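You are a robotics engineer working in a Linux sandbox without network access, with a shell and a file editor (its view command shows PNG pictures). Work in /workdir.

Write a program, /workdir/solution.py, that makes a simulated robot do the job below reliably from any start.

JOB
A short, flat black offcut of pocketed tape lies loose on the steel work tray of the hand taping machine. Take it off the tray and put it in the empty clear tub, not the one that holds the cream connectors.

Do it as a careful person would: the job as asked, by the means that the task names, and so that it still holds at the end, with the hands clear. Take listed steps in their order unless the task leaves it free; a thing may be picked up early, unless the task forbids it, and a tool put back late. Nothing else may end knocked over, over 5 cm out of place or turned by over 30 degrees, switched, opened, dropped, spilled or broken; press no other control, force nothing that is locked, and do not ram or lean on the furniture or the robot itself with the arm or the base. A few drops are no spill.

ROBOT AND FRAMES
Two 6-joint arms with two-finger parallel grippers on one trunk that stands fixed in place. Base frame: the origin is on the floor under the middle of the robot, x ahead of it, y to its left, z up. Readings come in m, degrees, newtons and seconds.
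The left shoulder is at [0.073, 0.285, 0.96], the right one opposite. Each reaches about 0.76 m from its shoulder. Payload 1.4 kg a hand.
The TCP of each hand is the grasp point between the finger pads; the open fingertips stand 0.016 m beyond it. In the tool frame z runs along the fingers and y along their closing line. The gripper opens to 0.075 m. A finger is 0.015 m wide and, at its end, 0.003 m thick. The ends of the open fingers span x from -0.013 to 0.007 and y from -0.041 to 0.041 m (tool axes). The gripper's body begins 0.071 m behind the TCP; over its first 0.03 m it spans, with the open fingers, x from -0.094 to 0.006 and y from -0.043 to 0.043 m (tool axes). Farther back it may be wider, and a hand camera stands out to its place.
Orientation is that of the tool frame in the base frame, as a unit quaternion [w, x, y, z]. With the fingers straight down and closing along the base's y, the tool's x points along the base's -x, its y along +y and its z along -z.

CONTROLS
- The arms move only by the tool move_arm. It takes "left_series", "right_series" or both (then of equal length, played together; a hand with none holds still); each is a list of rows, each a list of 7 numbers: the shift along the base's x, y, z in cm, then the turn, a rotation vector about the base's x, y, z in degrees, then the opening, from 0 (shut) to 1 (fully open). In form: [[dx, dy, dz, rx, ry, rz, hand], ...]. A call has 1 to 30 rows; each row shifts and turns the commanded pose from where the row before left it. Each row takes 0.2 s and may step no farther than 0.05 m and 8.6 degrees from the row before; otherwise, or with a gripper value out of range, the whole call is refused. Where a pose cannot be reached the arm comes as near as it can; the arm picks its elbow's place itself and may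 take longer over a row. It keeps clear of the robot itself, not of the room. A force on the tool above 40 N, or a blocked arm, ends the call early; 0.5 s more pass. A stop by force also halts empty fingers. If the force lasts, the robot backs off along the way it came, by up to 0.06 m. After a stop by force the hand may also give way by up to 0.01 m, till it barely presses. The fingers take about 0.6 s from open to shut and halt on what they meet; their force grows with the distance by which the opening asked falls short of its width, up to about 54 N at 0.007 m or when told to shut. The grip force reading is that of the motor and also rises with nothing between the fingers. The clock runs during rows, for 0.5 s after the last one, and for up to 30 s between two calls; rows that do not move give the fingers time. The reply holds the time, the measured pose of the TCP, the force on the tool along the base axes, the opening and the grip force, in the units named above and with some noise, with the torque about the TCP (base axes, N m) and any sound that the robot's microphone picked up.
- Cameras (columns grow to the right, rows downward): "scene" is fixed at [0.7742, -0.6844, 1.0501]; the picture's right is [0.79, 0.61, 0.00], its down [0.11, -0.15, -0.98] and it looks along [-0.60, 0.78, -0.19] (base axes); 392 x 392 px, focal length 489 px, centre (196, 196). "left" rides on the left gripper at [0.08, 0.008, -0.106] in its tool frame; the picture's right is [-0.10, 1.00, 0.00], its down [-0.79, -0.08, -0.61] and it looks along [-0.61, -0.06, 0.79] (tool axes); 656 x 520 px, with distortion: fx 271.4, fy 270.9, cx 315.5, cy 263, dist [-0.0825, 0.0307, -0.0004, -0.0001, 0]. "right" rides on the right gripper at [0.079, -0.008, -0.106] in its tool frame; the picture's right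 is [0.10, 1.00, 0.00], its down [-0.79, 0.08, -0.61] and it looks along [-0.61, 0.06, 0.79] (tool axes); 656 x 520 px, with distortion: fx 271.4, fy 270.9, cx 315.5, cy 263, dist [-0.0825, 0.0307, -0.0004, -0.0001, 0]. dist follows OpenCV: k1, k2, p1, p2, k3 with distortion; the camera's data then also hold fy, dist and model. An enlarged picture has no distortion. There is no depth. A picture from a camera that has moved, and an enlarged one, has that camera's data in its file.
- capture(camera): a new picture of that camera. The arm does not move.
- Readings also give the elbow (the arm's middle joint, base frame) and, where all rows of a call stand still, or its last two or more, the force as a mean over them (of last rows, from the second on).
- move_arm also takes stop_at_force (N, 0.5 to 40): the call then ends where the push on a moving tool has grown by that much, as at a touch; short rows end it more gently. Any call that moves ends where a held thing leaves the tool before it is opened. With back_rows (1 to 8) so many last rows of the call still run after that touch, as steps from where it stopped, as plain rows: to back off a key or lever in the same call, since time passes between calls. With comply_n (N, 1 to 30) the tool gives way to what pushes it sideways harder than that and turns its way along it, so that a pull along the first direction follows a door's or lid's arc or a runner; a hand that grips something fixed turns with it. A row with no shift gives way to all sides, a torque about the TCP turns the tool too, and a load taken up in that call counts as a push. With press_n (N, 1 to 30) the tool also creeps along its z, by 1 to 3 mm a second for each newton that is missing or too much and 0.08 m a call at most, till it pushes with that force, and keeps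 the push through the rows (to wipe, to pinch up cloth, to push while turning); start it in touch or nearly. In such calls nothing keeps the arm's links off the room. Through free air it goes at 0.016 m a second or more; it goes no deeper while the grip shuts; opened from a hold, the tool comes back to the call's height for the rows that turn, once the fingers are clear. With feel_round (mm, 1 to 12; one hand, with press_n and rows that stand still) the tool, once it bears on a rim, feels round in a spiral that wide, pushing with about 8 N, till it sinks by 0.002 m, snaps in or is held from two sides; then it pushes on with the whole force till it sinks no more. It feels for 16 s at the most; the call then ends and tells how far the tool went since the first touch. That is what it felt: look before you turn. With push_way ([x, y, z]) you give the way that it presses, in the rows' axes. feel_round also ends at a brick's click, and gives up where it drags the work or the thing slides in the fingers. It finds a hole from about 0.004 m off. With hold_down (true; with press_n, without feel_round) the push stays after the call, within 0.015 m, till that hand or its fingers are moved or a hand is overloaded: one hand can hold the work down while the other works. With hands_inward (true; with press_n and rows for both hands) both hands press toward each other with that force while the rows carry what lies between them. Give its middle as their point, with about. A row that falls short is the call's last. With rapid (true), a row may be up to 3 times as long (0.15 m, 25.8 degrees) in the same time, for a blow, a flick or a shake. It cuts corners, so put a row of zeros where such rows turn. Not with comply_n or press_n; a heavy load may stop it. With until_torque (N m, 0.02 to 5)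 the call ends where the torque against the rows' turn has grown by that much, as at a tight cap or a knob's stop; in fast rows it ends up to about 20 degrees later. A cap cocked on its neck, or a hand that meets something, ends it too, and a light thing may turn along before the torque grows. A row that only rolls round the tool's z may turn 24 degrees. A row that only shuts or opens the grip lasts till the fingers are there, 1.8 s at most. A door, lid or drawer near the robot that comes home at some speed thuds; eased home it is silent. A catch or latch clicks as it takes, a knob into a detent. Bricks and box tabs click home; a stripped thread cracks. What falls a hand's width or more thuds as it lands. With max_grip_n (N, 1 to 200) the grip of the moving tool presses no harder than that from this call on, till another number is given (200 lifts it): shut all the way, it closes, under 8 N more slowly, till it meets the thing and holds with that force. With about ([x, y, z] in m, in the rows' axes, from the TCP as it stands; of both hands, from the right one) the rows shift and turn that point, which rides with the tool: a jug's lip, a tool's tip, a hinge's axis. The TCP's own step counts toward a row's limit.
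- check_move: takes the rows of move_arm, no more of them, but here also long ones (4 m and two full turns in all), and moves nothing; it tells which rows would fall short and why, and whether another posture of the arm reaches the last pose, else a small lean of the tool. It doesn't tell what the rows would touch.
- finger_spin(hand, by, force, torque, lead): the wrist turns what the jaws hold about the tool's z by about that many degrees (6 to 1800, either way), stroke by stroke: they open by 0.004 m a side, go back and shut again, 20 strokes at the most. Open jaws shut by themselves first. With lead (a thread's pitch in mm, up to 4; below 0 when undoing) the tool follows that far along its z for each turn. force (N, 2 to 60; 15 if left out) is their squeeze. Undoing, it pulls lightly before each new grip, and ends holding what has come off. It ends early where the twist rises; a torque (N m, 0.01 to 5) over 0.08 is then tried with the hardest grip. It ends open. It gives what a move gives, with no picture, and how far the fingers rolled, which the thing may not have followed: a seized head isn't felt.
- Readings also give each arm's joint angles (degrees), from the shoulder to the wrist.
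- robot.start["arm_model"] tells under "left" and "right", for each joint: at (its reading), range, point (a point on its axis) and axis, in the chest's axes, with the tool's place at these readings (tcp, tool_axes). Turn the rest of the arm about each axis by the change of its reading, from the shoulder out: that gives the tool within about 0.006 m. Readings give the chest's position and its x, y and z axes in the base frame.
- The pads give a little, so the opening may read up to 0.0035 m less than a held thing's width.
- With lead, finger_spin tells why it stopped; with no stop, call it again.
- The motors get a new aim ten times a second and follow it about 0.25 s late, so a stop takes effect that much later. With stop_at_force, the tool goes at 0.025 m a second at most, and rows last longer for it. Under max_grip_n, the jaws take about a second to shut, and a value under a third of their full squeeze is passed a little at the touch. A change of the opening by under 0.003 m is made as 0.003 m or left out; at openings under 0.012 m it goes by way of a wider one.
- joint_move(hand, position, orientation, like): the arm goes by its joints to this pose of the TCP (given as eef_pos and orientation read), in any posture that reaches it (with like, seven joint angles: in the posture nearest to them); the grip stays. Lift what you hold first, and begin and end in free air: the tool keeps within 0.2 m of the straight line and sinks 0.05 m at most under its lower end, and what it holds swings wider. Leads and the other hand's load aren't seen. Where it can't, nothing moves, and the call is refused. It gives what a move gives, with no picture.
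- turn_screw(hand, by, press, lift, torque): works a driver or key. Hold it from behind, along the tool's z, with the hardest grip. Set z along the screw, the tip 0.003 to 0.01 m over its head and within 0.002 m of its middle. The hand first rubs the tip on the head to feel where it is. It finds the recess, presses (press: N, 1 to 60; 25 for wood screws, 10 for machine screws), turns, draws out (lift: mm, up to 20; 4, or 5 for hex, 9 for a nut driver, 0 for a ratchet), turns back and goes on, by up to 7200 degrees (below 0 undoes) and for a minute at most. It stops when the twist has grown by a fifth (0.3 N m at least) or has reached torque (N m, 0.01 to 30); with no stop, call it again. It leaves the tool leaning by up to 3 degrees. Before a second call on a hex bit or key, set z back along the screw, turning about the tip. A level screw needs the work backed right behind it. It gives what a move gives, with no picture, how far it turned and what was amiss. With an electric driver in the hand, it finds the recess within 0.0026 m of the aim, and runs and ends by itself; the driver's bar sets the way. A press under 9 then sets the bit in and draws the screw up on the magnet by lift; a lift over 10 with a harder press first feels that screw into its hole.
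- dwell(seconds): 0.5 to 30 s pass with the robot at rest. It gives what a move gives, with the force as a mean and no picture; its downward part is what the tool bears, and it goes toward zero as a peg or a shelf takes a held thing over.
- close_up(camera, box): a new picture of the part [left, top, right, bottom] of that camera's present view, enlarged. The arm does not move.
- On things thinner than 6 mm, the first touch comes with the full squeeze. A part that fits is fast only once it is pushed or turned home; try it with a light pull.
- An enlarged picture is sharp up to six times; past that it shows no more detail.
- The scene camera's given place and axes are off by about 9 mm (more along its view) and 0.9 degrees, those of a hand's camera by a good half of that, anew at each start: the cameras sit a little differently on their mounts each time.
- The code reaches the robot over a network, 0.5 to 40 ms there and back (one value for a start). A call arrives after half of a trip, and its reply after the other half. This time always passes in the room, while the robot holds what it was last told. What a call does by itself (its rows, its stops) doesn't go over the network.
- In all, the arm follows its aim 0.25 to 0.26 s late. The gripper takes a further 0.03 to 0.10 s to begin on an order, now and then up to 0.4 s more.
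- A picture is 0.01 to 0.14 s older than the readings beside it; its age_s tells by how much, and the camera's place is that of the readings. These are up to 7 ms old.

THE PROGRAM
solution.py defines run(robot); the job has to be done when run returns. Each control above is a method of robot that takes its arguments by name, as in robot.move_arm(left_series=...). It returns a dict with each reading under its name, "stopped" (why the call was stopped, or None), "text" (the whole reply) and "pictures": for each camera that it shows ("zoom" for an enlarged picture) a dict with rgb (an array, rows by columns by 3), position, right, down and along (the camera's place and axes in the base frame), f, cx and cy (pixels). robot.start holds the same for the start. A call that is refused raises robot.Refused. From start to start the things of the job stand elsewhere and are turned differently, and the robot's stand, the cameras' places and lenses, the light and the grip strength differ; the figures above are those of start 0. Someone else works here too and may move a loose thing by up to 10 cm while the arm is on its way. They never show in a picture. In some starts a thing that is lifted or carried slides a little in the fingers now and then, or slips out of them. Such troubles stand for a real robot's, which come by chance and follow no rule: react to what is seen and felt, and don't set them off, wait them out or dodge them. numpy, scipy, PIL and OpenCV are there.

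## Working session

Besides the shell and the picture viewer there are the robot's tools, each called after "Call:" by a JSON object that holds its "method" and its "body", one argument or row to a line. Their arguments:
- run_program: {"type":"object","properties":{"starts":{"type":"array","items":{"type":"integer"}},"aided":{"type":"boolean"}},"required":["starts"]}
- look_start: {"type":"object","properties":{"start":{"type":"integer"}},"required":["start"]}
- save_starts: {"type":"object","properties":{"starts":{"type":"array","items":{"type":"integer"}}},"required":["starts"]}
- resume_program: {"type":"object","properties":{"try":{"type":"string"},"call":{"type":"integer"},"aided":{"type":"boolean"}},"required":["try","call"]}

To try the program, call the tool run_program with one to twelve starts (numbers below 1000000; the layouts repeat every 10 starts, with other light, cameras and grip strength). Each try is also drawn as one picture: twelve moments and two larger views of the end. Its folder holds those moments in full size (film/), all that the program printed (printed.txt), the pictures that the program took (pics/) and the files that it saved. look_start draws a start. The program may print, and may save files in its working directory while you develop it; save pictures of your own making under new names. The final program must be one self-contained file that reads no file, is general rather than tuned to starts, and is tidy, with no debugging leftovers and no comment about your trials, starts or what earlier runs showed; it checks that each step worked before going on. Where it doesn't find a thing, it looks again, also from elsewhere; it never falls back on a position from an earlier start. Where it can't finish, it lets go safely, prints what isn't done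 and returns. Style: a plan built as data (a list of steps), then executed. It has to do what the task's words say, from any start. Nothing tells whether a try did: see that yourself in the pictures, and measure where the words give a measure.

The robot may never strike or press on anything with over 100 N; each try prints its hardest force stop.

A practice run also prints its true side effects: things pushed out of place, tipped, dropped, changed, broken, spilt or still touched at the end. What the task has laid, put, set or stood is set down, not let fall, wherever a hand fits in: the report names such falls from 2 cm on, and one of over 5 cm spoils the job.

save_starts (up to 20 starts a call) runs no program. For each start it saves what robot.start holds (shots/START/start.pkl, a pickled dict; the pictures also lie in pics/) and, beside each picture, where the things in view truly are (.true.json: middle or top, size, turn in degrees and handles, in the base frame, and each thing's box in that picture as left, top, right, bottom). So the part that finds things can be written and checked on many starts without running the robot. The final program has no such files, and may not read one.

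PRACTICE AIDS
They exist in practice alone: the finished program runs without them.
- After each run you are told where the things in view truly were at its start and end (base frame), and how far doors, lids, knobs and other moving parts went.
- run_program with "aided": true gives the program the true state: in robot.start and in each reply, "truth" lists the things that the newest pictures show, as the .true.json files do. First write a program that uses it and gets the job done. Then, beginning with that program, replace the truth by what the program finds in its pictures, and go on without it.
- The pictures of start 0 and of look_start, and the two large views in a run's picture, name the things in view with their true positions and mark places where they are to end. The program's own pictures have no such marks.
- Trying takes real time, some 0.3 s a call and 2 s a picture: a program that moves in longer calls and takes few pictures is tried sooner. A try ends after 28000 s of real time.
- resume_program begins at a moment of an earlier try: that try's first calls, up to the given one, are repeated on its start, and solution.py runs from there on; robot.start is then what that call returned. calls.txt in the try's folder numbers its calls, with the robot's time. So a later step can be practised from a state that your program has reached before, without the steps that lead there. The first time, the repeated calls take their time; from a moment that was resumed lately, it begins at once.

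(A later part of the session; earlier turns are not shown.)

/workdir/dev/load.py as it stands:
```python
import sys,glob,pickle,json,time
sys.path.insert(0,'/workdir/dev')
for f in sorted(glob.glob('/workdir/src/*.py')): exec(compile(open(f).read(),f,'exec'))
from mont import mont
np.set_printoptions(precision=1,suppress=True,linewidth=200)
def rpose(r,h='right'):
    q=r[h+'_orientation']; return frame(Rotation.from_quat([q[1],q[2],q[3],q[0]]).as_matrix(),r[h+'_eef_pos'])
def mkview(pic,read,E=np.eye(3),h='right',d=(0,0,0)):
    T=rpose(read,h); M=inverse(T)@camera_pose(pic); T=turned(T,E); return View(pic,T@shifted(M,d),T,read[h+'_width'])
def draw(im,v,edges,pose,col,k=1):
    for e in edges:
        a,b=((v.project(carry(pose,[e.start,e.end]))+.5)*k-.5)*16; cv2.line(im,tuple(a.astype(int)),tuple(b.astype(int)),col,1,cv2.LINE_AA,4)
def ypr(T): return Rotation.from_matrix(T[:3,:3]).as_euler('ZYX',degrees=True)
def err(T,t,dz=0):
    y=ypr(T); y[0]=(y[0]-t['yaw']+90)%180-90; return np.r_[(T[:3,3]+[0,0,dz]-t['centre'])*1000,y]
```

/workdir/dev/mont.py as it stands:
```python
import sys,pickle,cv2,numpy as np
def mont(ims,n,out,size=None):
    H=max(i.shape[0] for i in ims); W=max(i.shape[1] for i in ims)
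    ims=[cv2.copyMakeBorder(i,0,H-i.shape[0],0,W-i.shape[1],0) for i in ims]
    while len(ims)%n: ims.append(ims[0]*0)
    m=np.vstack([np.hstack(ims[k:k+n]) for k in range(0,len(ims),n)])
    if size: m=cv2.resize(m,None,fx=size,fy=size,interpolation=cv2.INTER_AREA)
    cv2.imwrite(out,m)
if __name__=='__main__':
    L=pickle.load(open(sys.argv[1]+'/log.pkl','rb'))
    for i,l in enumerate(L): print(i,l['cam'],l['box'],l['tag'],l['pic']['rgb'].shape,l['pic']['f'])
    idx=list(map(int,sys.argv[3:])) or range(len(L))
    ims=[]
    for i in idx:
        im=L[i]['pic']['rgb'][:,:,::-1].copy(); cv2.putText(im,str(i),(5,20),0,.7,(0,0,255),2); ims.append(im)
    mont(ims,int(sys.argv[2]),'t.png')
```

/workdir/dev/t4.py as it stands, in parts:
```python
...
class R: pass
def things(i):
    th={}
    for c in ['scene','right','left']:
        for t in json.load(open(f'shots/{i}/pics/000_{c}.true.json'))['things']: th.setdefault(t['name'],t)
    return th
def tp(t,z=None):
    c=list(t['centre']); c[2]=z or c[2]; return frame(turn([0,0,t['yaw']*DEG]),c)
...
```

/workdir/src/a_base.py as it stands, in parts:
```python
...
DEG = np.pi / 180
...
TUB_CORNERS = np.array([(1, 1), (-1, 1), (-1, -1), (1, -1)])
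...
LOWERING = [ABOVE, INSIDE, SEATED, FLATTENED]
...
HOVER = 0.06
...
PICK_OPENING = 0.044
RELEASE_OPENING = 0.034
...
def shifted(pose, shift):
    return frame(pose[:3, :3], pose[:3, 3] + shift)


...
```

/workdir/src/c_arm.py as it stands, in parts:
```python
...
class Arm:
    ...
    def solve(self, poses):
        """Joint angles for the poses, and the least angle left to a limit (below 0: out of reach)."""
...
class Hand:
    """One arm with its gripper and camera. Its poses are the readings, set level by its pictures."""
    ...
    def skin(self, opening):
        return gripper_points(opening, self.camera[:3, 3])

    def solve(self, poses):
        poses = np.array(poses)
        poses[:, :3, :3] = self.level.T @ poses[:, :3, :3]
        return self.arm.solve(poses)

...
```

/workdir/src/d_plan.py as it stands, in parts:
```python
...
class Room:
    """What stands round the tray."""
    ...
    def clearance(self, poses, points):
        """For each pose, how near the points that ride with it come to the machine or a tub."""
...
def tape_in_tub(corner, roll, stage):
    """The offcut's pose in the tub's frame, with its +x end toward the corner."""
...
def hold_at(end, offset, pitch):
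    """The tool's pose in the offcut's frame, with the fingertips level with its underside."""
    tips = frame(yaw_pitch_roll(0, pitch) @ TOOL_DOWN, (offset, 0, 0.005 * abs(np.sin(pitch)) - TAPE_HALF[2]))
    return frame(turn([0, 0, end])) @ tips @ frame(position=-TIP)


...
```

```bash
cd /workdir && sed -n '/== bring/,/Setback/p' runs/009_start28/printed.txt | cut -c1-190 | head -60
```

```text
== bring it over the empty tub
     choose_placing (array([-1,  1]), 0, 'yaw', 60, 'hold', array([-9.1,  0.8, 17.3]), array([ -0.5,  22.7, 180. ])) (0.0s)
      mv r 30 t=34.6 cmd [127.7 107.2  39.4] [ 36.6 -45.5 126.2] pos [588.7  30.6 882.2] F [1.4, 0.3, 1.3] w 23.1 15.7  
    pic 7 [65, 0, 590, 416]
     find_tape ('err[ 6.4  0.1 -1.3  2.  25.2  0.6] true tilt 25', '0.64 0.87') (0.2s)
     find_tub ('err[16.  -0.1 -5.   3.2 -0.1 -0.1] true tilt 0', '0.44 0.45') (0.4s)
     see_tub_and_hold (np.True_, 'low wall -3.8 z 95.1 | high wall -2.2 z 162.8..168.3 | ypr [149.8  25.   -0.2]', 'hold', array([-9.3,  0.8, 17.2]), array([ -0.4,  23. , 180. ])) (0.6s)
== lower one end into the tub
      mv r 4 t=36.5 cmd [  7.4  -1.6 -14.9] [ 0.9 -0.7  3. ] pos [594.8  28.8 866. ] F [-8.1, -2.7, 0.3] w 23.1 16.8  
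      mv r 10 t=39.1 cmd [  1.4   0.3 -65.7] [ 0.2 -0.3 -0.1] pos [599.4  30.4 803.4] F [-1.1, -0.6, 0.7] w 23.1 16.0  
      mv r 2 t=40.1 cmd [-3.2 -1.3 -3.1] [-0.   0.  -0.1] pos [597.1  29.4 793.1] F [12.0, 5.4, 0.1] w 23.1 16.0  
      mv r 2 t=41.0 cmd [-0.9 -0.3  7.2] [-0.2  0.3 -0.1] pos [591.8  27.1 789.9] F [0.7, 0.3, -1.8] w 23.1 16.6  
    pic 8 [65, 0, 590, 416]
     find_tape ('err[ 6.3  1.6 -0.6  0.8 21.5 -0.2] true tilt 21', '0.51 0.88') (0.3s)
     find_tub ('err[11.3  2.3  2.5 11.5  0.  -0.8] true tilt 0', '0.42 0.64') (0.2s)
     see_tub_and_hold (np.True_, 'low wall 1.0 z 1.0 | high wall 4.7 z 58.4..64.6 | ypr [144.   21.   -1.6]', 'hold', array([-7.8,  0.8, 16.8]), array([ -0.2,  27.1, 180. ])) (0.5s)
== seat it under the rim
      mv r 7 t=43.4 cmd [-5.9 -4.   6.2] [ 1.5 -2.3  6.3] pos [586.9  23.7 795.6] F [5.6, 3.9, -2.1] w 23.1 16.6  
      mv r 8 t=45.5 cmd [  0.3   3.7 -11.2] [-7.5  2.3  0.7] pos [589.2  25.2 799.9] F [-7.5, -3.7, 0.6] w 23.1 16.5  
      mv r 5 t=47.0 cmd [ -2.    2.2 -15.5] [-1.1  0.8 -0.1] pos [591.8  29.  794.7] F [-2.0, -1.5, 3.7] w 23.1 16.6  
      mv r 4 t=48.3 cmd [ -4.6  -1.6 -10.3] [-0.7  1.2 -0.4] pos [592.5  30.7 790.2] F [5.8, 1.8, 4.3] w 23.1 16.1  
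    pic 9 [66, 0, 591, 416]
     find_tape ('err[ 3.2  2.7 -0.9  1.2 21.2  2.4] true tilt 21', '0.55 0.87') (0.2s)
     find_tub ('err[18.8  8.1 -1.2 12.4 -0.   0.5] true tilt 0', '0.39 0.69') (0.2s)
     see_tub_and_hold (np.True_, 'low wall 0.3 z 3.8 | high wall -6.1 z 62.2..68.7 | ypr [152.   21.4   2.4]', 'hold', array([-10. ,   0.8,  16.6]), array([ -0.1,  22.4, 180. ])) (0.4s)
     lies_in (np.False_, 'low wall 0.3 z 3.8 | high wall -6.1 z 62.2..68.7 | ypr [152.   21.4   2.4]') (0.0s)
      mv r 4 t=50.0 cmd [ 1.2 -5.   2.8] [ 2.2  1.6 -0.1] pos [593.9  28.  789.8] F [-1.1, -0.4, 2.7] w 23.1 16.1  
      mv r 3 t=51.2 cmd [-0.2 -2.3  3.2] [ 1.   0.7 -0.3] pos [592.1  25.6 789.7] F [-3.6, -1.2, 1.8] w 23.1 16.7  
      mv r 2 t=52.1 cmd [1.6 0.1 3.3] [ 0.2 -0.5 -0.2] pos [591.7  25.4 789.6] F [4.7, 2.2, 3.3] w 23.1 15.9  
      mv r 8 t=54.2 cmd [ 3.1  4.7 -8.6] [-7.5  2.   0.4] pos [589.6  25.5 789.6] F [-3.2, -2.1, 2.5] w 23.1 16.5  
      mv r 6 t=55.9 cmd [ 5.2  4.6 -8.6] [-4.6  0.6  0.7] pos [587.5  24.2 789.1] F [-4.4, -2.6, 2.1] w 23.1 16.6  
      mv r 4 t=56.6 cmd [ 7.3  5.9 -8.1] [-3.   0.6  1. ] pos [587.3  24.1 790.2] F [-3.1, -1.8, 5.2] w 23.1 17.0  
    pic 10 [23, 0, 507, 384]
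     find_tape ('err[ 1.7  1.1  0.   1.4 20.4 -0.2] true tilt 21', '0.58 0.88') (0.2s)
     find_tub ('err[16.   9.2 -3.1 11.1 -0.2  0.3] true tilt 0', '0.38 0.69') (0.2s)
     see_tub_and_hold (np.True_, 'low wall 4.9 z 7.2 | high wall -11.2 z 63.1..68.9 | ypr [151.4  20.4  -0.5]', 'hold', array([-11.1,   0.7,  16.3]), array([ -0. ,  19.7, 180. ])) (0.4s)
     lies_in (np.False_, 'low wall 4.9 z 7.2 | high wall -11.2 z 63.1..68.9 | ypr [151.4  20.4  -0.5]') (0.0s)
      mv r 4 t=58.4 cmd [ 2.  -1.7  1.1] [ 2.2 -1.2 -0.7] pos [589.6  23.7 789. ] F [1.7, 1.0, 3.6] w 23.1 16.9  
      mv r 8 t=60.5 cmd [ 0.9  3.1 -9.8] [-6.7  3.  -0. ] pos [589.7  25.2 788.7] F [-1.9, -1.6, 3.7] w 23.1 16.0  
      mv r 6 t=62.2 cmd [ 0.8  1.6 -9.5] [-4.7  2.5  0.3] pos [587.1  24.2 788.5] F [-2.1, -1.4, 5.0] w 23.1 16.8  
      mv r 5 t=63.7 cmd [ 3.4  2.6 -9.3] [-3.4  2.1  0.2] pos [587.   24.2 788.1] F [-1.1, -1.1, 4.5] w 23.1 16.0  
    pic 11 [23, 0, 548, 416]
     find_tape ('err[ 1.6  1.3 -2.   1.2 20.2  1.3] true tilt 20', '0.58 0.87') (0.3s)
     find_tub ('err[ 5.7  3.6 -1.4  0.6  0.3  0. ] true tilt 0', '0.40 0.70') (0.2s)
     see_tub_and_hold (np.True_, 'low wall 2.5 z 3.4 | high wall -3.7 z 59.5..65.5 | ypr [161.6  20.5   0.9]', 'hold', array([-11.7,   0.7,  16. ]), array([  0. ,  17.9, 180. ])) (0.5s)
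     lies_in (np.False_, 'low wall 2.5 z 3.4 | high wall -3.7 z 59.5..65.5 | ypr [161.6  20.5   0.9]') (0.0s)
Setback in 'seat it under the rim': the offcut did not go under the rim
== bring it over the empty tub
     choose_placing (array([-1,  1]), 4, 'yaw', 60, 'hold', array([-9.6,  0.7, 10.1]), array([  0.2,  16. , 180. ])) (0.0s)
      mv r 7 t=95.9 cmd [13.3 -6.4 37.9] [ 2.3 -5.5 -9. ] pos [576.5  23.  865.6] F [7.3, 3.5, 0.2] w 23.5 15.7  
    pic 19 [88, 0, 613, 416]
     find_tape ('err[ 5.3  1.3 -0.7  1.9 26.2  5.1] true tilt 26', '0.62 0.84') (0.2s)
     find_tub ('err[ 9.8 -4.7 -1.3  3.7 -0.  -0.2] true tilt 0', '0.49 0.56') (0.3s)
     see_tub_and_hold (np.True_, 'low wall -12.9 z 78.9 | high wall 3.3 z 149.3..156.2 | ypr [152.1  26.1   4.1]', 'hold', array([-9.7,  0.8, 10. ]), array([  0.2,  16.1, 180. ])) (0.5s)
== lower one end into the tub
      mv r 2 t=97.3 cmd [ 0.7 -6.  -0.1] [0.  0.1 1. ] pos [576.2  18.9 866.1] F [6.7, 3.3, -0.6] w 23.5 15.7  
      mv r 10 t=99.9 cmd [  1.2  -1.8 -67.6] [-0.  -0.1  0.6] pos [581.   18.  816.4] F [-0.1, 0.6, 2.1] w 23.5 16.2  
      mv r 4 t=101.2 cmd [ -3.6  -0.9 -17.9] [-0.6  1.2  0.5] pos [576.8  16.6 796.6] F [-6.2, -2.3, 0.9] w 23.5 16.3  
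    pic 20 [65, 0, 590, 416]
     find_tape ('err[ 5.5  0.7 -1.6  2.  26.2  4.9] true tilt 26', '0.59 0.84') (0.3s)
```

```bash
cd /workdir && python3 - <<'E'
import sys; sys.path.insert(0,'dev')
from load import *
ims=[]
for r,i in (('009_start21',7),('009_start25',15),('009_start28',8),('009_start28',9),('009_start22',12),('009_start25',16)):
    L=pickle.load(open(f'runs/{r}/log.pkl','rb')); im=L[i]['pic']['rgb'][:,:,::-1].copy(); cv2.putText(im,r+' %d'%i,(5,20),0,.7,(0,0,255),2); ims.append(im); print(L[i]['tag'],L[i]['box'],L[i]['pic']['f'], im.shape)
mont(ims,3,'t.png')
print(L[i]['truth'])
E
```

```text
bring it over the empty tub [162, 0, 616, 359] 370.6 (521, 656, 3)
bring it over the empty tub [65, 0, 590, 416] 320.3 (521, 656, 3)
lower one end into the tub [65, 0, 590, 416] 320.3 (521, 656, 3)
seat it under the rim [66, 0, 591, 416] 320.3 (521, 656, 3)
lower one end into the tub [65, 0, 590, 416] 320.3 (521, 656, 3)
lower one end into the tub [65, 0, 590, 416] 320.3 (521, 656, 3)
[{'name': 'tape sample', 'centre': [0.595, -0.007, 0.778], 'size': [0.16, 0.024, 0.006], 'yaw': -128.0, 'tilt': 26, 'foot_top_z': [0.74, 0.815]}, {'name': 'near hand taper reject tub', 'centre': [0.573, -0.024, 0.766], 'size': [0.16, 0.11, 0.06], 'yaw': -100.0, 'tilt': 0, 'foot_top_z': [0.736, 0.796]}, {'name': 'bent-pin connector', 'centre': [0.519, 0.117, 0.747], 'size': [0.024, 0.014, 0.014], 'yaw': -95.0, 'tilt': 0, 'foot_top_z': [0.74, 0.754]}, {'name': 'bent-pin connector', 'centre': [0.468, 0.114, 0.747], 'size': [0.024, 0.014, 0.014], 'yaw': -83.0, 'tilt': 0, 'foot_top_z': [0.74, 0.754]}, {'name': 'bent-pin connector', 'centre': [0.516, 0.156, 0.747], 'size': [0.024, 0.014, 0.014], 'yaw': -91.0, 'tilt': 0, 'foot_top_z': [0.74, 0.754]}, {'name': 'bent-pin connector', 'centre':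 [0.468, 0.152, 0.747], 'size': [0.024, 0.014, 0.014], 'yaw': -84.0, 'tilt': 0, 'foot_top_z': [0.74, 0.754]}, {'name': 'connector feed tub', 'centre': [0.49, 0.174, 0.758], 'size': [0.2, 0.135, 0.045], 'yaw': -86.0, 'tilt': 0, 'foot_top_z': [0.736, 0.781]}, {'name': 'connector', 'centre': [0.512, 0.197, 0.747], 'size': [0.024, 0.014, 0.014], 'yaw': -86.0, 'tilt': 0, 'foot_top_z': [0.74, 0.754]}, {'name': 'connector', 'centre': [0.463, 0.193, 0.747], 'size': [0.024, 0.014, 0.014], 'yaw': -84.0, 'tilt': 0, 'foot_top_z': [0.74, 0.754]}, {'name': 'connector', 'centre': [0.511, 0.235, 0.747], 'size': [0.024, 0.014, 0.014], 'yaw': -77.0, 'tilt': 0, 'foot_top_z': [0.74, 0.754]}, {'name': 'connector', 'centre': [0.461, 0.232, 0.747], 'size': [0.024, 0.014, 0.014], 'yaw': -77.0, 'tilt': 0, 'foot_top_z': [0.74, 0.754]}, {'name': 'near hand taper feed button', 'centre': [0.248, -0.04, 0.718], 'handles': [[0.248, -0.04, 0.722]], 'moves': 'slides', 'axis': [0.0, 0.0, -1.0], 'now': -0.0, 'shut_open': [0.0, 0.004]}]
```

View /workdir/t.png

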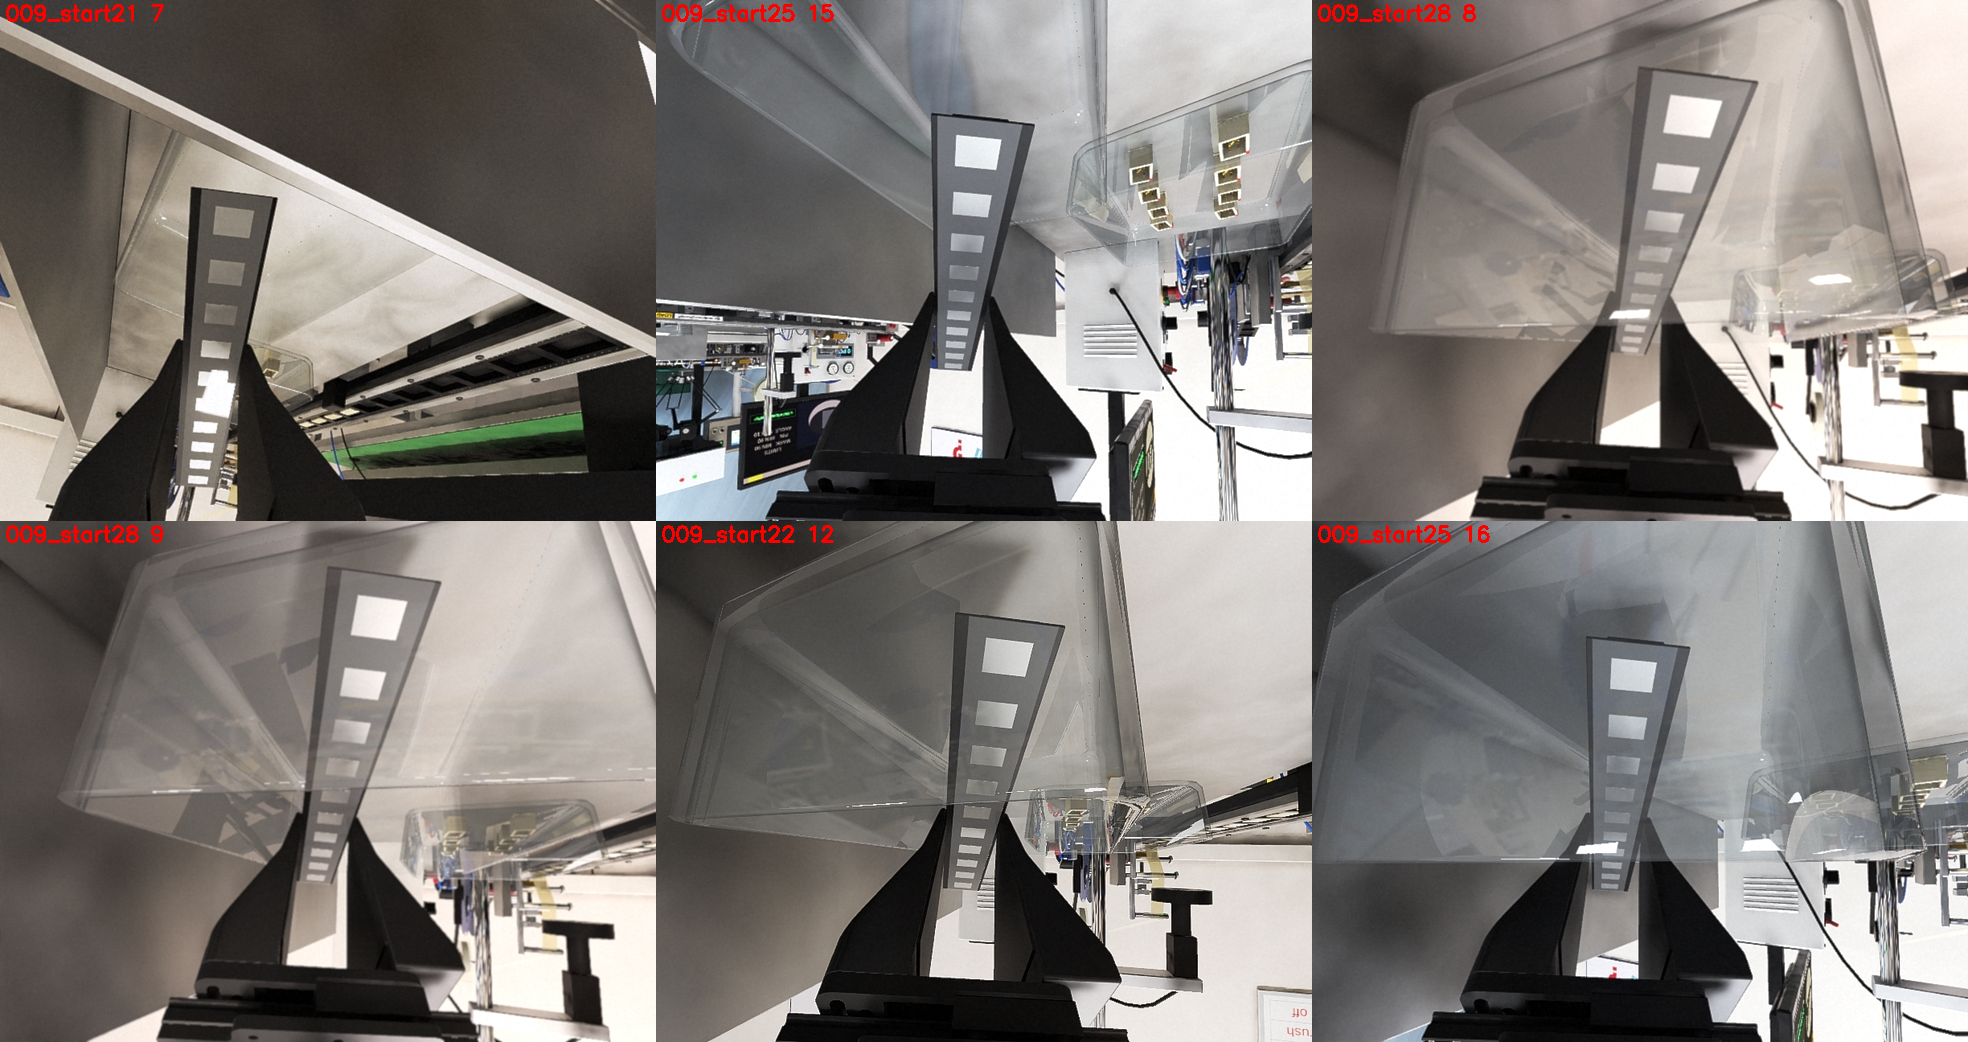

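```bash
cd /workdir && cat dev/t4.py; python3 - <<'E'
import sys; sys.path.insert(0,'dev')
from load import *
for s in range(10):
    T={}
    for f in glob.glob(f'shots/{s}/pics/*.true.json')+glob.glob(f'shots/{s}/*.true.json'):
        d=json.load(open(f)); d=d if isinstance(d,list) else d.get('things',d)
        for t in d: T[t['name']]=t
    print(s,[(n[-10:],np.array(T[n]['centre'][:2])*1000,T[n].get('yaw')) for n in ('tape sample','near hand taper reject tub','connector feed tub','near hand taper feed button') if n in T])
E
```

```text
exec(open('/workdir/dev/load.py').read())
class R: pass
def things(i):
    th={}
    for c in ['scene','right','left']:
        for t in json.load(open(f'shots/{i}/pics/000_{c}.true.json'))['things']: th.setdefault(t['name'],t)
    return th
def tp(t,z=None):
    c=list(t['centre']); c[2]=z or c[2]; return frame(turn([0,0,t['yaw']*DEG]),c)
if __name__=='__main__':
  for i in range(10):
    r=R(); r.start=pickle.load(open(f'shots/{i}/start.pkl','rb')); th=things(i)
    for side in ('right','left'):
        h=Hand(r,side); room=Room(np.array(th['near hand taper feed button']['handles'][0])); room.tub=tp(th['near hand taper reject tub'],.736); room.connector_tub=tp(th['connector feed tub'],.736)
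        tape=tp(th['tape sample']); t0=time.time()
        try: H=best_hold(h,room,tape)
        except Setback as e: print(i,side,e); continue
        g=tape@H; t1=time.time()
        tt=like(tape,g); hold=inverse(tt)@g; sc,corner,roll=best_placing(h,room,hold)
        way=[room.tub@tape_in_tub(corner,roll,s)@hold for s in LOWERING]
        print(i,side,'%.1fs'%(t1-t0),'hold',hold[:3,3]*1000,ypr(hold)[1].round(),'graspyaw',(ypr(g)[0]%360-180).round(),'place %.2f'%sc,'yaw',(ypr(way[-1])[0]%360-180).round(),'roll',roll/DEG,'slack',h.solve([g]+way)[1]/DEG,'clear',room.clearance([g],h.skin(PICK_OPENING))*1000,room.clearance(way,h.skin(RELEASE_OPENING))*1000)
0 [('ape sample', array([ 380., -175.]), -73.0), ('reject tub', array([ 492., -160.]), 96.0), ('r feed tub', array([440., 105.]), -86.0), ('eed button', array([198., -90.]), None)]
1 [('ape sample', array([427., -80.]), 103.0), ('reject tub', array([573., -95.]), -98.0), ('r feed tub', array([490., 180.]), -86.0), ('eed button', array([248., -40.]), None)]
2 [('ape sample', array([445., -24.]), -64.0), ('reject tub', array([580.,  24.]), 101.0), ('r feed tub', array([490., 249.]), -86.0), ('eed button', array([248., -40.]), None)]
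3 [('ape sample', array([432., -13.]), 59.0), ('reject tub', array([575., -46.]), -93.0), ('r feed tub', array([490., 179.]), -86.0), ('eed button', array([248., -40.]), None)]
4 [('ape sample', array([450., -93.]), -90.0), ('reject tub', array([567., -99.]), 104.0), ('r feed tub', array([490., 117.]), -86.0), ('eed button', array([248., -90.]), None)]
5 [('ape sample', array([464., -87.]), -105.0), ('reject tub', array([579., -79.]), -101.0), ('r feed tub', array([490., 174.]), -86.0), ('eed button', array([248., -40.]), None)]
6 [('ape sample', array([429., -84.]), -63.0), ('reject tub', array([556., -96.]), -80.0), ('r feed tub', array([490., 122.]), -86.0), ('eed button', array([248., -90.]), None)]
7 [('ape sample', array([381., -21.]), -62.0), ('reject tub', array([525., -48.]), -93.0), ('r feed tub', array([440., 177.]), -86.0), ('eed button', array([198., -90.]), None)]
8 [('ape sample', array([462., -65.]), -77.0), ('reject tub', array([575.,  23.]), -93.0), ('r feed tub', array([490., 248.]), -86.0), ('eed button', array([248., -40.]), None)]
9 [('ape sample', array([371., -92.]), -72.0), ('reject tub', array([516., -57.]), -108.0), ('r feed tub', array([440., 202.]), -86.0), ('eed button', array([198., -90.]), None)]
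```

```bash
cd /workdir && cat > dev/t9.py <<'E'
exec(open('/workdir/dev/t4.py').read().split("if __name__")[0])
for i in range(10):
    r=R(); r.start=pickle.load(open(f'shots/{i}/start.pkl','rb')); th=things(i)
    for side in ('right','left'):
        h=Hand(r,side); room=Room(np.array(th['near hand taper feed button']['handles'][0])); room.tub=tp(th['near hand taper reject tub'],.736); room.connector_tub=tp(th['connector feed tub'],.736)
        tape=tp(th['tape sample']); skin=h.skin(RELEASE_OPENING)
        print('layout',i,side)
        for pitch in (-8,0,8,16,24,32):
            take=[]
            for end in (0,np.pi):
                g=tape@hold_at(end,0,pitch*DEG); ps=[g,shifted(g,(0,0,HOVER))]
                take.append('%4.0f/%3.0f'%(h.solve(ps)[1].min()/DEG,room.clearance(ps,h.skin(PICK_OPENING)).min()*1000))
            out=[]
            for way in (0,np.pi):
                hold=hold_at(way,0,pitch*DEG)
                ch=list(itertools.product(TUB_CORNERS,np.arange(-32,33,8)*DEG))
                poses=np.array([[room.tub@tape_in_tub(c,ro,st)@hold for st in LOWERING] for c,ro in ch])
                j=h.solve(poses.reshape(-1,4,4))[1].reshape(len(ch),-1).min(1)/DEG
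                best=(-9,)
                for (c,ro),w,jj in zip(ch,poses,j):
                    if jj>0:
                        cl=room.clearance(w[1::2],skin).min()*1000; sc=min(jj/10,cl/12,1)-.4*abs(ro)
                        if sc>best[0]: best=(sc,jj,cl,ro/DEG,ypr(w[1])[0]%360-180,((w[1]@h.camera)[2,3]-.796)*1000)
                out.append('sc%5.2f j%3.0f cl%3.0f roll%4.0f yaw%5.0f cam%4.0f'%best if len(best)>1 else ' '*48)
            print('  p%3d take'%pitch,*take,'| B',out[0],'| A',out[1])
E
python3 dev/t9.py > /tmp/t9.txt; awk '/layout/{p=($3=="right")} p' /tmp/t9.txt | grep -v 'p 32'
```

```text
layout 0 right
  p -8 take   42/ 12   38/ -2 | B sc 0.54 j 64 cl  8 roll  16 yaw   67 cam  80 | A sc 0.00 j 23 cl  0 roll   0 yaw  123 cam 134
  p  0 take   38/ 11   34/ -2 | B sc 0.42 j  5 cl  7 roll  16 yaw  -57 cam  63 | A sc 0.03 j 20 cl  0 roll   0 yaw  123 cam 132
  p  8 take   33/ 10   29/  0 | B sc 0.94 j 25 cl 17 roll   8 yaw  -56 cam  47 | A sc 0.36 j 20 cl  5 roll   8 yaw  122 cam 129
  p 16 take   29/  6   24/ 11 | B sc 0.94 j 25 cl 17 roll   8 yaw  -54 cam  28 | A sc 0.94 j 17 cl 15 roll   8 yaw  121 cam 123
  p 24 take   24/ -8   19/ 16 | B sc 0.94 j 25 cl 13 roll   8 yaw  -52 cam   9 | A sc 0.23 j 44 cl  4 roll -16 yaw   75 cam 117
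layout 1 right
  p -8 take   20/ 14   27/ 14 | B sc 0.17 j 15 cl  4 roll  24 yaw   52 cam  77 | A sc-0.10 j 17 cl  0 roll -16 yaw  106 cam 133
  p  0 take   17/ 16   32/ 19 | B sc 0.40 j 29 cl  6 roll -16 yaw  -71 cam  60 | A sc-0.08 j 24 cl  0 roll -16 yaw  109 cam 132
  p  8 take   13/ 24   36/ 14 | B sc 0.14 j 27 cl  3 roll -16 yaw  -74 cam  43 | A sc-0.04 j 27 cl  1 roll -16 yaw  111 cam 129
  p 16 take    9/ 23   40/ 10 | B sc 0.04 j 28 cl  2 roll  24 yaw  117 cam  26 | A sc-0.09 j 28 cl  0 roll -16 yaw  113 cam 124
  p 24 take    5/ 21   42/ 10 | B sc 0.05 j 20 cl  2 roll  16 yaw  119 cam  10 | A sc-0.05 j 25 cl  1 roll -16 yaw  115 cam 116
layout 2 right
  p -8 take   25/ 19   26/ 26 | B sc-0.09 j 20 cl  1 roll  24 yaw  125 cam  77 | A sc-0.15 j 23 cl  0 roll -24 yaw  124 cam 130
  p  0 take   29/ 27   23/ 25 | B sc 0.02 j 20 cl  2 roll  24 yaw  128 cam  60 | A sc-0.16 j 21 cl  0 roll -24 yaw  128 cam 129
  p  8 take   32/ 34   20/ 28 | B sc 0.14 j 23 cl  3 roll  16 yaw   77 cam  46 | A sc-0.16 j 19 cl  0 roll -24 yaw  131 cam 127
  p 16 take   34/ 37   16/ 34 | B sc 0.37 j  4 cl 10 roll   0 yaw   74 cam  27 | A sc 0.12 j 17 cl  4 roll  24 yaw  -59 cam 117
  p 24 take   35/ 32   12/ 32 | B sc 0.44 j 30 cl  5 roll   0 yaw   74 cam   7 | A sc 0.11 j 19 cl  3 roll  24 yaw  -62 cam 110
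layout 3 right
  p -8 take  -35/ 10  -57/  1 | B sc 0.78 j 12 cl 11 roll -16 yaw  -64 cam  76 | A sc-0.15 j 30 cl  0 roll -24 yaw  110 cam 131
  p  0 take  -36/ 16   15/ 11 | B sc 0.44 j 17 cl  7 roll  16 yaw   60 cam  63 | A sc-0.08 j  7 cl  0 roll -16 yaw  114 cam 133
  p  8 take  -38/ 22   32/ 18 | B sc 0.67 j 29 cl  9 roll   8 yaw   61 cam  46 | A sc-0.03 j 13 cl  1 roll  16 yaw  -68 cam 126
  p 16 take  -40/ 27   47/ 27 | B sc 0.06 j 46 cl  1 roll   8 yaw   63 cam  28 | A sc 0.73 j 15 cl 10 roll  16 yaw  -70 cam 120
  p 24 take  -57/ 25   60/ 24 | B sc-0.08 j 65 cl  0 roll  16 yaw   70 cam   9 | A sc 0.71 j 14 cl 10 roll  16 yaw  -72 cam 112
layout 4 right
  p -8 take   18/  1    9/ 14 | B sc 0.78 j 25 cl 11 roll  16 yaw   75 cam  80 | A sc 0.00 j 12 cl  0 roll   0 yaw  131 cam 134
  p  0 take   26/  1    6/ 11 | B sc 0.76 j 24 cl 10 roll   8 yaw   77 cam  64 | A sc 0.03 j  2 cl  0 roll   0 yaw  131 cam 132
  p  8 take   33/  6    3/  9 | B sc 0.67 j 28 cl  9 roll  -8 yaw  -50 cam  45 | A sc-0.04 j  8 cl  1 roll -16 yaw  133 cam 130
  p 16 take   39/ 10   -1/  7 | B sc 0.33 j 35 cl  5 roll  -8 yaw  -52 cam  26 | A sc 0.16 j  7 cl  3 roll  -8 yaw  133 cam 124
  p 24 take   44/ 14   -5/  5 | B sc 0.31 j 10 cl  4 roll   0 yaw  -49 cam   7 | A sc 0.71 j 15 cl 10 roll  16 yaw  -55 cam 112
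layout 5 right
  p -8 take   17/  4   -8/  5 | B sc 0.78 j 27 cl 11 roll -16 yaw  -72 cam  76 | A sc-0.15 j 30 cl  0 roll -24 yaw  102 cam 130
  p  0 take   30/  4  -10/  7 | B sc 0.44 j 24 cl  7 roll -16 yaw  -74 cam  59 | A sc-0.08 j  8 cl  0 roll -16 yaw  106 cam 132
  p  8 take   40/ 11  -13/ 10 | B sc 0.14 j 20 cl  3 roll -16 yaw  -77 cam  42 | A sc-0.04 j 18 cl  1 roll -16 yaw  108 cam 130
  p 16 take   50/ 12  -16/  9 | B sc-0.10 j 14 cl  0 roll -16 yaw  -80 cam  24 | A sc 0.39 j 11 cl  5 roll   8 yaw  -76 cam 122
  p 24 take   59/ 12  -20/  9 | B sc-0.13 j 60 cl -2 roll   0 yaw   52 cam   7 | A sc 0.71 j 18 cl 10 roll  16 yaw  -80 cam 112
layout 6 right
  p -8 take   31/  5   33/  0 | B sc 0.91 j 14 cl 12 roll  -8 yaw  -52 cam  79 | A sc 0.00 j  5 cl  0 roll   0 yaw  127 cam 133
  p  0 take   32/ 15   31/  0 | B sc 0.94 j 24 cl 13 roll  -8 yaw  -53 cam  62 | A sc-0.01 j 18 cl  1 roll  -8 yaw  127 cam 133
  p  8 take   33/ 20   27/ 10 | B sc 0.67 j 29 cl  9 roll  -8 yaw  -54 cam  45 | A sc-0.03 j 11 cl  1 roll  16 yaw  -55 cam 125
  p 16 take   30/ 18   23/ 18 | B sc 0.33 j 32 cl  5 roll  -8 yaw  -56 cam  26 | A sc 0.73 j 21 cl 10 roll  16 yaw  -57 cam 120
  p 24 take   27/ 13   19/ 21 | B sc 0.00 j  0 cl  0 roll   0 yaw  -53 cam   7 | A sc 0.71 j 25 cl 10 roll  16 yaw  -59 cam 112
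layout 7 right
  p -8 take   29/  2   27/  0 | B sc 0.78 j 33 cl 11 roll -16 yaw  -64 cam  76 | A sc-0.10 j 29 cl  0 roll -16 yaw  111 cam 134
  p  0 take   33/ 13   23/  3 | B sc 0.87 j 13 cl 11 roll  -8 yaw  -66 cam  62 | A sc-0.01 j  6 cl  1 roll  -8 yaw  114 cam 133
  p  8 take   35/ 22   20/ 16 | B sc 0.80 j 28 cl 11 roll  16 yaw  117 cam  46 | A sc-0.03 j 29 cl  1 roll  16 yaw  -68 cam 126
  p 16 take   37/ 21   16/ 26 | B sc 0.86 j 57 cl 10 roll   0 yaw   60 cam  26 | A sc 0.73 j 27 cl 10 roll  16 yaw  -70 cam 120
  p 24 take   35/  9   11/ 23 | B sc 0.90 j 51 cl 11 roll  -8 yaw   55 cam   7 | A sc 0.82 j 17 cl 10 roll   8 yaw  -69 cam 114
layout 8 right
  p -8 take   18/ 12   23/ 13 | B sc 0.14 j  3 cl  4 roll -24 yaw  -63 cam  71 | A sc-0.16 j 19 cl  0 roll  24 yaw  -62 cam 125
  p  0 take   23/ 12   20/ 12 | B sc 0.02 j 21 cl  2 roll  24 yaw  114 cam  60 | A sc-0.17 j 22 cl  0 roll  24 yaw  -66 cam 124
  p  8 take   27/ 12   17/ 12 | B sc 0.28 j 26 cl  5 roll  24 yaw  118 cam  43 | A sc-0.12 j 20 cl  1 roll  24 yaw  -69 cam 122
  p 16 take   30/ -1   13/ 12 | B sc 0.56 j 28 cl  9 roll  24 yaw  122 cam  26 | A sc 0.14 j 18 cl  4 roll  24 yaw  -73 cam 117
  p 24 take   32/ -2    9/ 13 | B sc 0.90 j 17 cl 11 roll  -8 yaw   55 cam   7 | A sc 0.11 j 15 cl  3 roll  24 yaw  -76 cam 109
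layout 9 right
  p -8 take   37/  7   20/ 16 | B sc 1.00 j 11 cl 12 roll   0 yaw   99 cam  80 | A sc 0.00 j 19 cl  0 roll   0 yaw  -81 cam 133
  p  0 take   41/ 12   16/ 15 | B sc 1.00 j 20 cl 17 roll   0 yaw   99 cam  63 | A sc 0.03 j 18 cl  0 roll   0 yaw  -81 cam 132
  p  8 take   45/ 16   12/ 17 | B sc 1.00 j 26 cl 15 roll   0 yaw   99 cam  45 | A sc 0.36 j 12 cl  5 roll   8 yaw  -82 cam 128
  p 16 take   46/ 19    8/ 17 | B sc 0.94 j 46 cl 17 roll   8 yaw  102 cam  29 | A sc 0.87 j  9 cl 15 roll   8 yaw  -83 cam 122
  p 24 take   43/ 16    3/ 15 | B sc 0.94 j 42 cl 13 roll   8 yaw  104 cam   9 | A sc 0.88 j  9 cl 14 roll   0 yaw  -81 cam 114
```

```bash
cd /workdir && awk '/layout/{p=($3=="left" && ($2==1||$2==2||$2==8))} p' /tmp/t9.txt;  awk '/layout/{p=($3=="right"); if(p) printf "%s ", $2} p&&/p 32/' /tmp/t9.txt
```

```text
layout 1 left
  p -8 take  -57/ 14  -33/ 14 | B sc-0.18 j 16 cl  1 roll -32 yaw -121 cam  72 | A sc-0.37 j 16 cl -2 roll -32 yaw   50 cam 118
  p  0 take  -57/ 16  -34/ 19 | B sc-0.16 j 11 cl  1 roll  32 yaw   55 cam  49 | A sc-0.22 j 15 cl  0 roll -32 yaw   55 cam 118
  p  8 take  -57/ 24  -36/ 23 | B sc-0.17 j 32 cl  1 roll -32 yaw -130 cam  40 | A sc-0.22 j 14 cl  0 roll -32 yaw   59 cam 117
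  p 16 take   28/ 23  -57/ 25 | B sc-0.03 j 35 cl  2 roll -32 yaw -136 cam  23 | A sc-0.18 j  2 cl  1 roll  32 yaw -134 cam 120
  p 24 take   47/ 21  -57/ 25 | B sc 0.44 j  6 cl  5 roll   0 yaw  -71 cam   8 | A sc-0.21 j  7 cl  0 roll  32 yaw -137 cam 113
  p 32 take   61/ 19  -57/ 19 | B sc 0.54 j 19 cl  7 roll   8 yaw  -63 cam -12 | A sc-0.14 j  6 cl  1 roll  32 yaw -141 cam 105
layout 2 left
  p -8 take  -33/ 19  -57/ 26 | B sc 0.17 j 26 cl  4 roll  24 yaw   71 cam  72 | A sc-0.11 j 22 cl  0 roll -16 yaw   71 cam 131
  p  0 take  -34/ 27  -57/ 25 | B sc 0.47 j 14 cl  7 roll -16 yaw -106 cam  64 | A sc-0.09 j 20 cl  0 roll -16 yaw   74 cam 130
  p  8 take  -36/ 34   21/ 28 | B sc 0.80 j 22 cl 11 roll -16 yaw -109 cam  46 | A sc-0.03 j 18 cl  1 roll -16 yaw   76 cam 127
  p 16 take  -57/ 37   40/ 34 | B sc 0.89 j 26 cl 15 roll -16 yaw -112 cam  28 | A sc 0.73 j 16 cl 10 roll -16 yaw   78 cam 121
  p 24 take  -57/ 24   55/ 32 | B sc 0.89 j 29 cl 13 roll -16 yaw -116 cam   9 | A sc 0.47 j  6 cl 10 roll -16 yaw   80 cam 113
  p 32 take  -57/ 14   69/ 13 | B sc 0.23 j 28 cl  4 roll -16 yaw -121 cam -10 | A sc-0.03 j 26 cl  2 roll  24 yaw -118 cam 106
layout 8 left
  p -8 take  -23/ 12  -57/ 13 | B sc 0.35 j  5 cl  6 roll  16 yaw   58 cam  77 | A sc-0.15 j 28 cl  0 roll  24 yaw -116 cam 131
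  p  0 take  -24/ 12  -57/ 12 | B sc 0.47 j  6 cl  7 roll -16 yaw -120 cam  64 | A sc-0.08 j  5 cl  0 roll  16 yaw -120 cam 133
  p  8 take  -57/ 12  -57/ 12 | B sc 0.67 j 24 cl  9 roll  -8 yaw  -67 cam  48 | A sc-0.04 j  9 cl  1 roll  16 yaw -122 cam 130
  p 16 take  -57/ -1   16/ 12 | B sc 0.86 j 30 cl 10 roll   0 yaw  -66 cam  28 | A sc 0.17 j  3 cl  8 roll -16 yaw   64 cam 121
  p 24 take  -57/ -1   38/ 13 | B sc 0.29 j 32 cl  4 roll   8 yaw  -61 cam   8 | A sc 0.33 j  4 cl 10 roll -16 yaw   66 cam 113
  p 32 take  -57/ -2   52/ 15 | B sc 0.01 j 49 cl  0 roll   0 yaw  -66 cam -11 | A sc 0.01 j  1 cl  7 roll -16 yaw   68 cam 103
0   p 32 take   19/-19   14/ 17 | B sc 0.57 j 23 cl  8 roll   8 yaw  -49 cam -11 | A sc 0.39 j 17 cl  5 roll  -8 yaw  -53 cam 105
1   p 32 take   -0/ 18   39/ 10 | B sc-0.11 j  8 cl  0 roll -16 yaw  -86 cam -13 | A sc 0.48 j 21 cl  7 roll  16 yaw  -79 cam 102
2   p 32 take   32/ 22    7/ 12 | B sc 0.57 j 29 cl  8 roll  -8 yaw   66 cam -12 | A sc-0.09 j 19 cl  1 roll  24 yaw  -64 cam 100
3   p 32 take  -57/ 15   70/ 16 | B sc-0.12 j 51 cl -1 roll   0 yaw   60 cam -13 | A sc 0.48 j 11 cl  7 roll  16 yaw  -74 cam 102
4   p 32 take   49/ 15   -9/  1 | B sc 0.01 j 18 cl  0 roll   0 yaw  -49 cam -13 | A sc 0.48 j 14 cl  7 roll -16 yaw   85 cam 106
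5   p 32 take   61/ 13  -57/  8 | B sc-0.12 j  8 cl  1 roll -24 yaw  -95 cam -17 | A sc 0.48 j 15 cl  7 roll  16 yaw  -82 cam 102
6   p 32 take   23/ 12   15/ 17 | B sc 0.04 j  5 cl  0 roll   0 yaw  -53 cam -12 | A sc 0.48 j 21 cl  7 roll -16 yaw   81 cam 106
7   p 32 take   31/  7    6/ 13 | B sc 0.57 j 46 cl  8 roll  -8 yaw   52 cam -13 | A sc 0.94 j 15 cl 13 roll   8 yaw  -70 cam 103
8   p 32 take   34/ -2    5/ 15 | B sc 0.57 j 38 cl  8 roll  -8 yaw   52 cam -13 | A sc-0.09 j  4 cl  1 roll  24 yaw  -78 cam 100
9   p 32 take   39/  5   -3/ 13 | B sc 0.57 j 33 cl  8 roll   8 yaw  107 cam -10 | A sc 0.94 j 20 cl 13 roll  -8 yaw  103 cam 105
```

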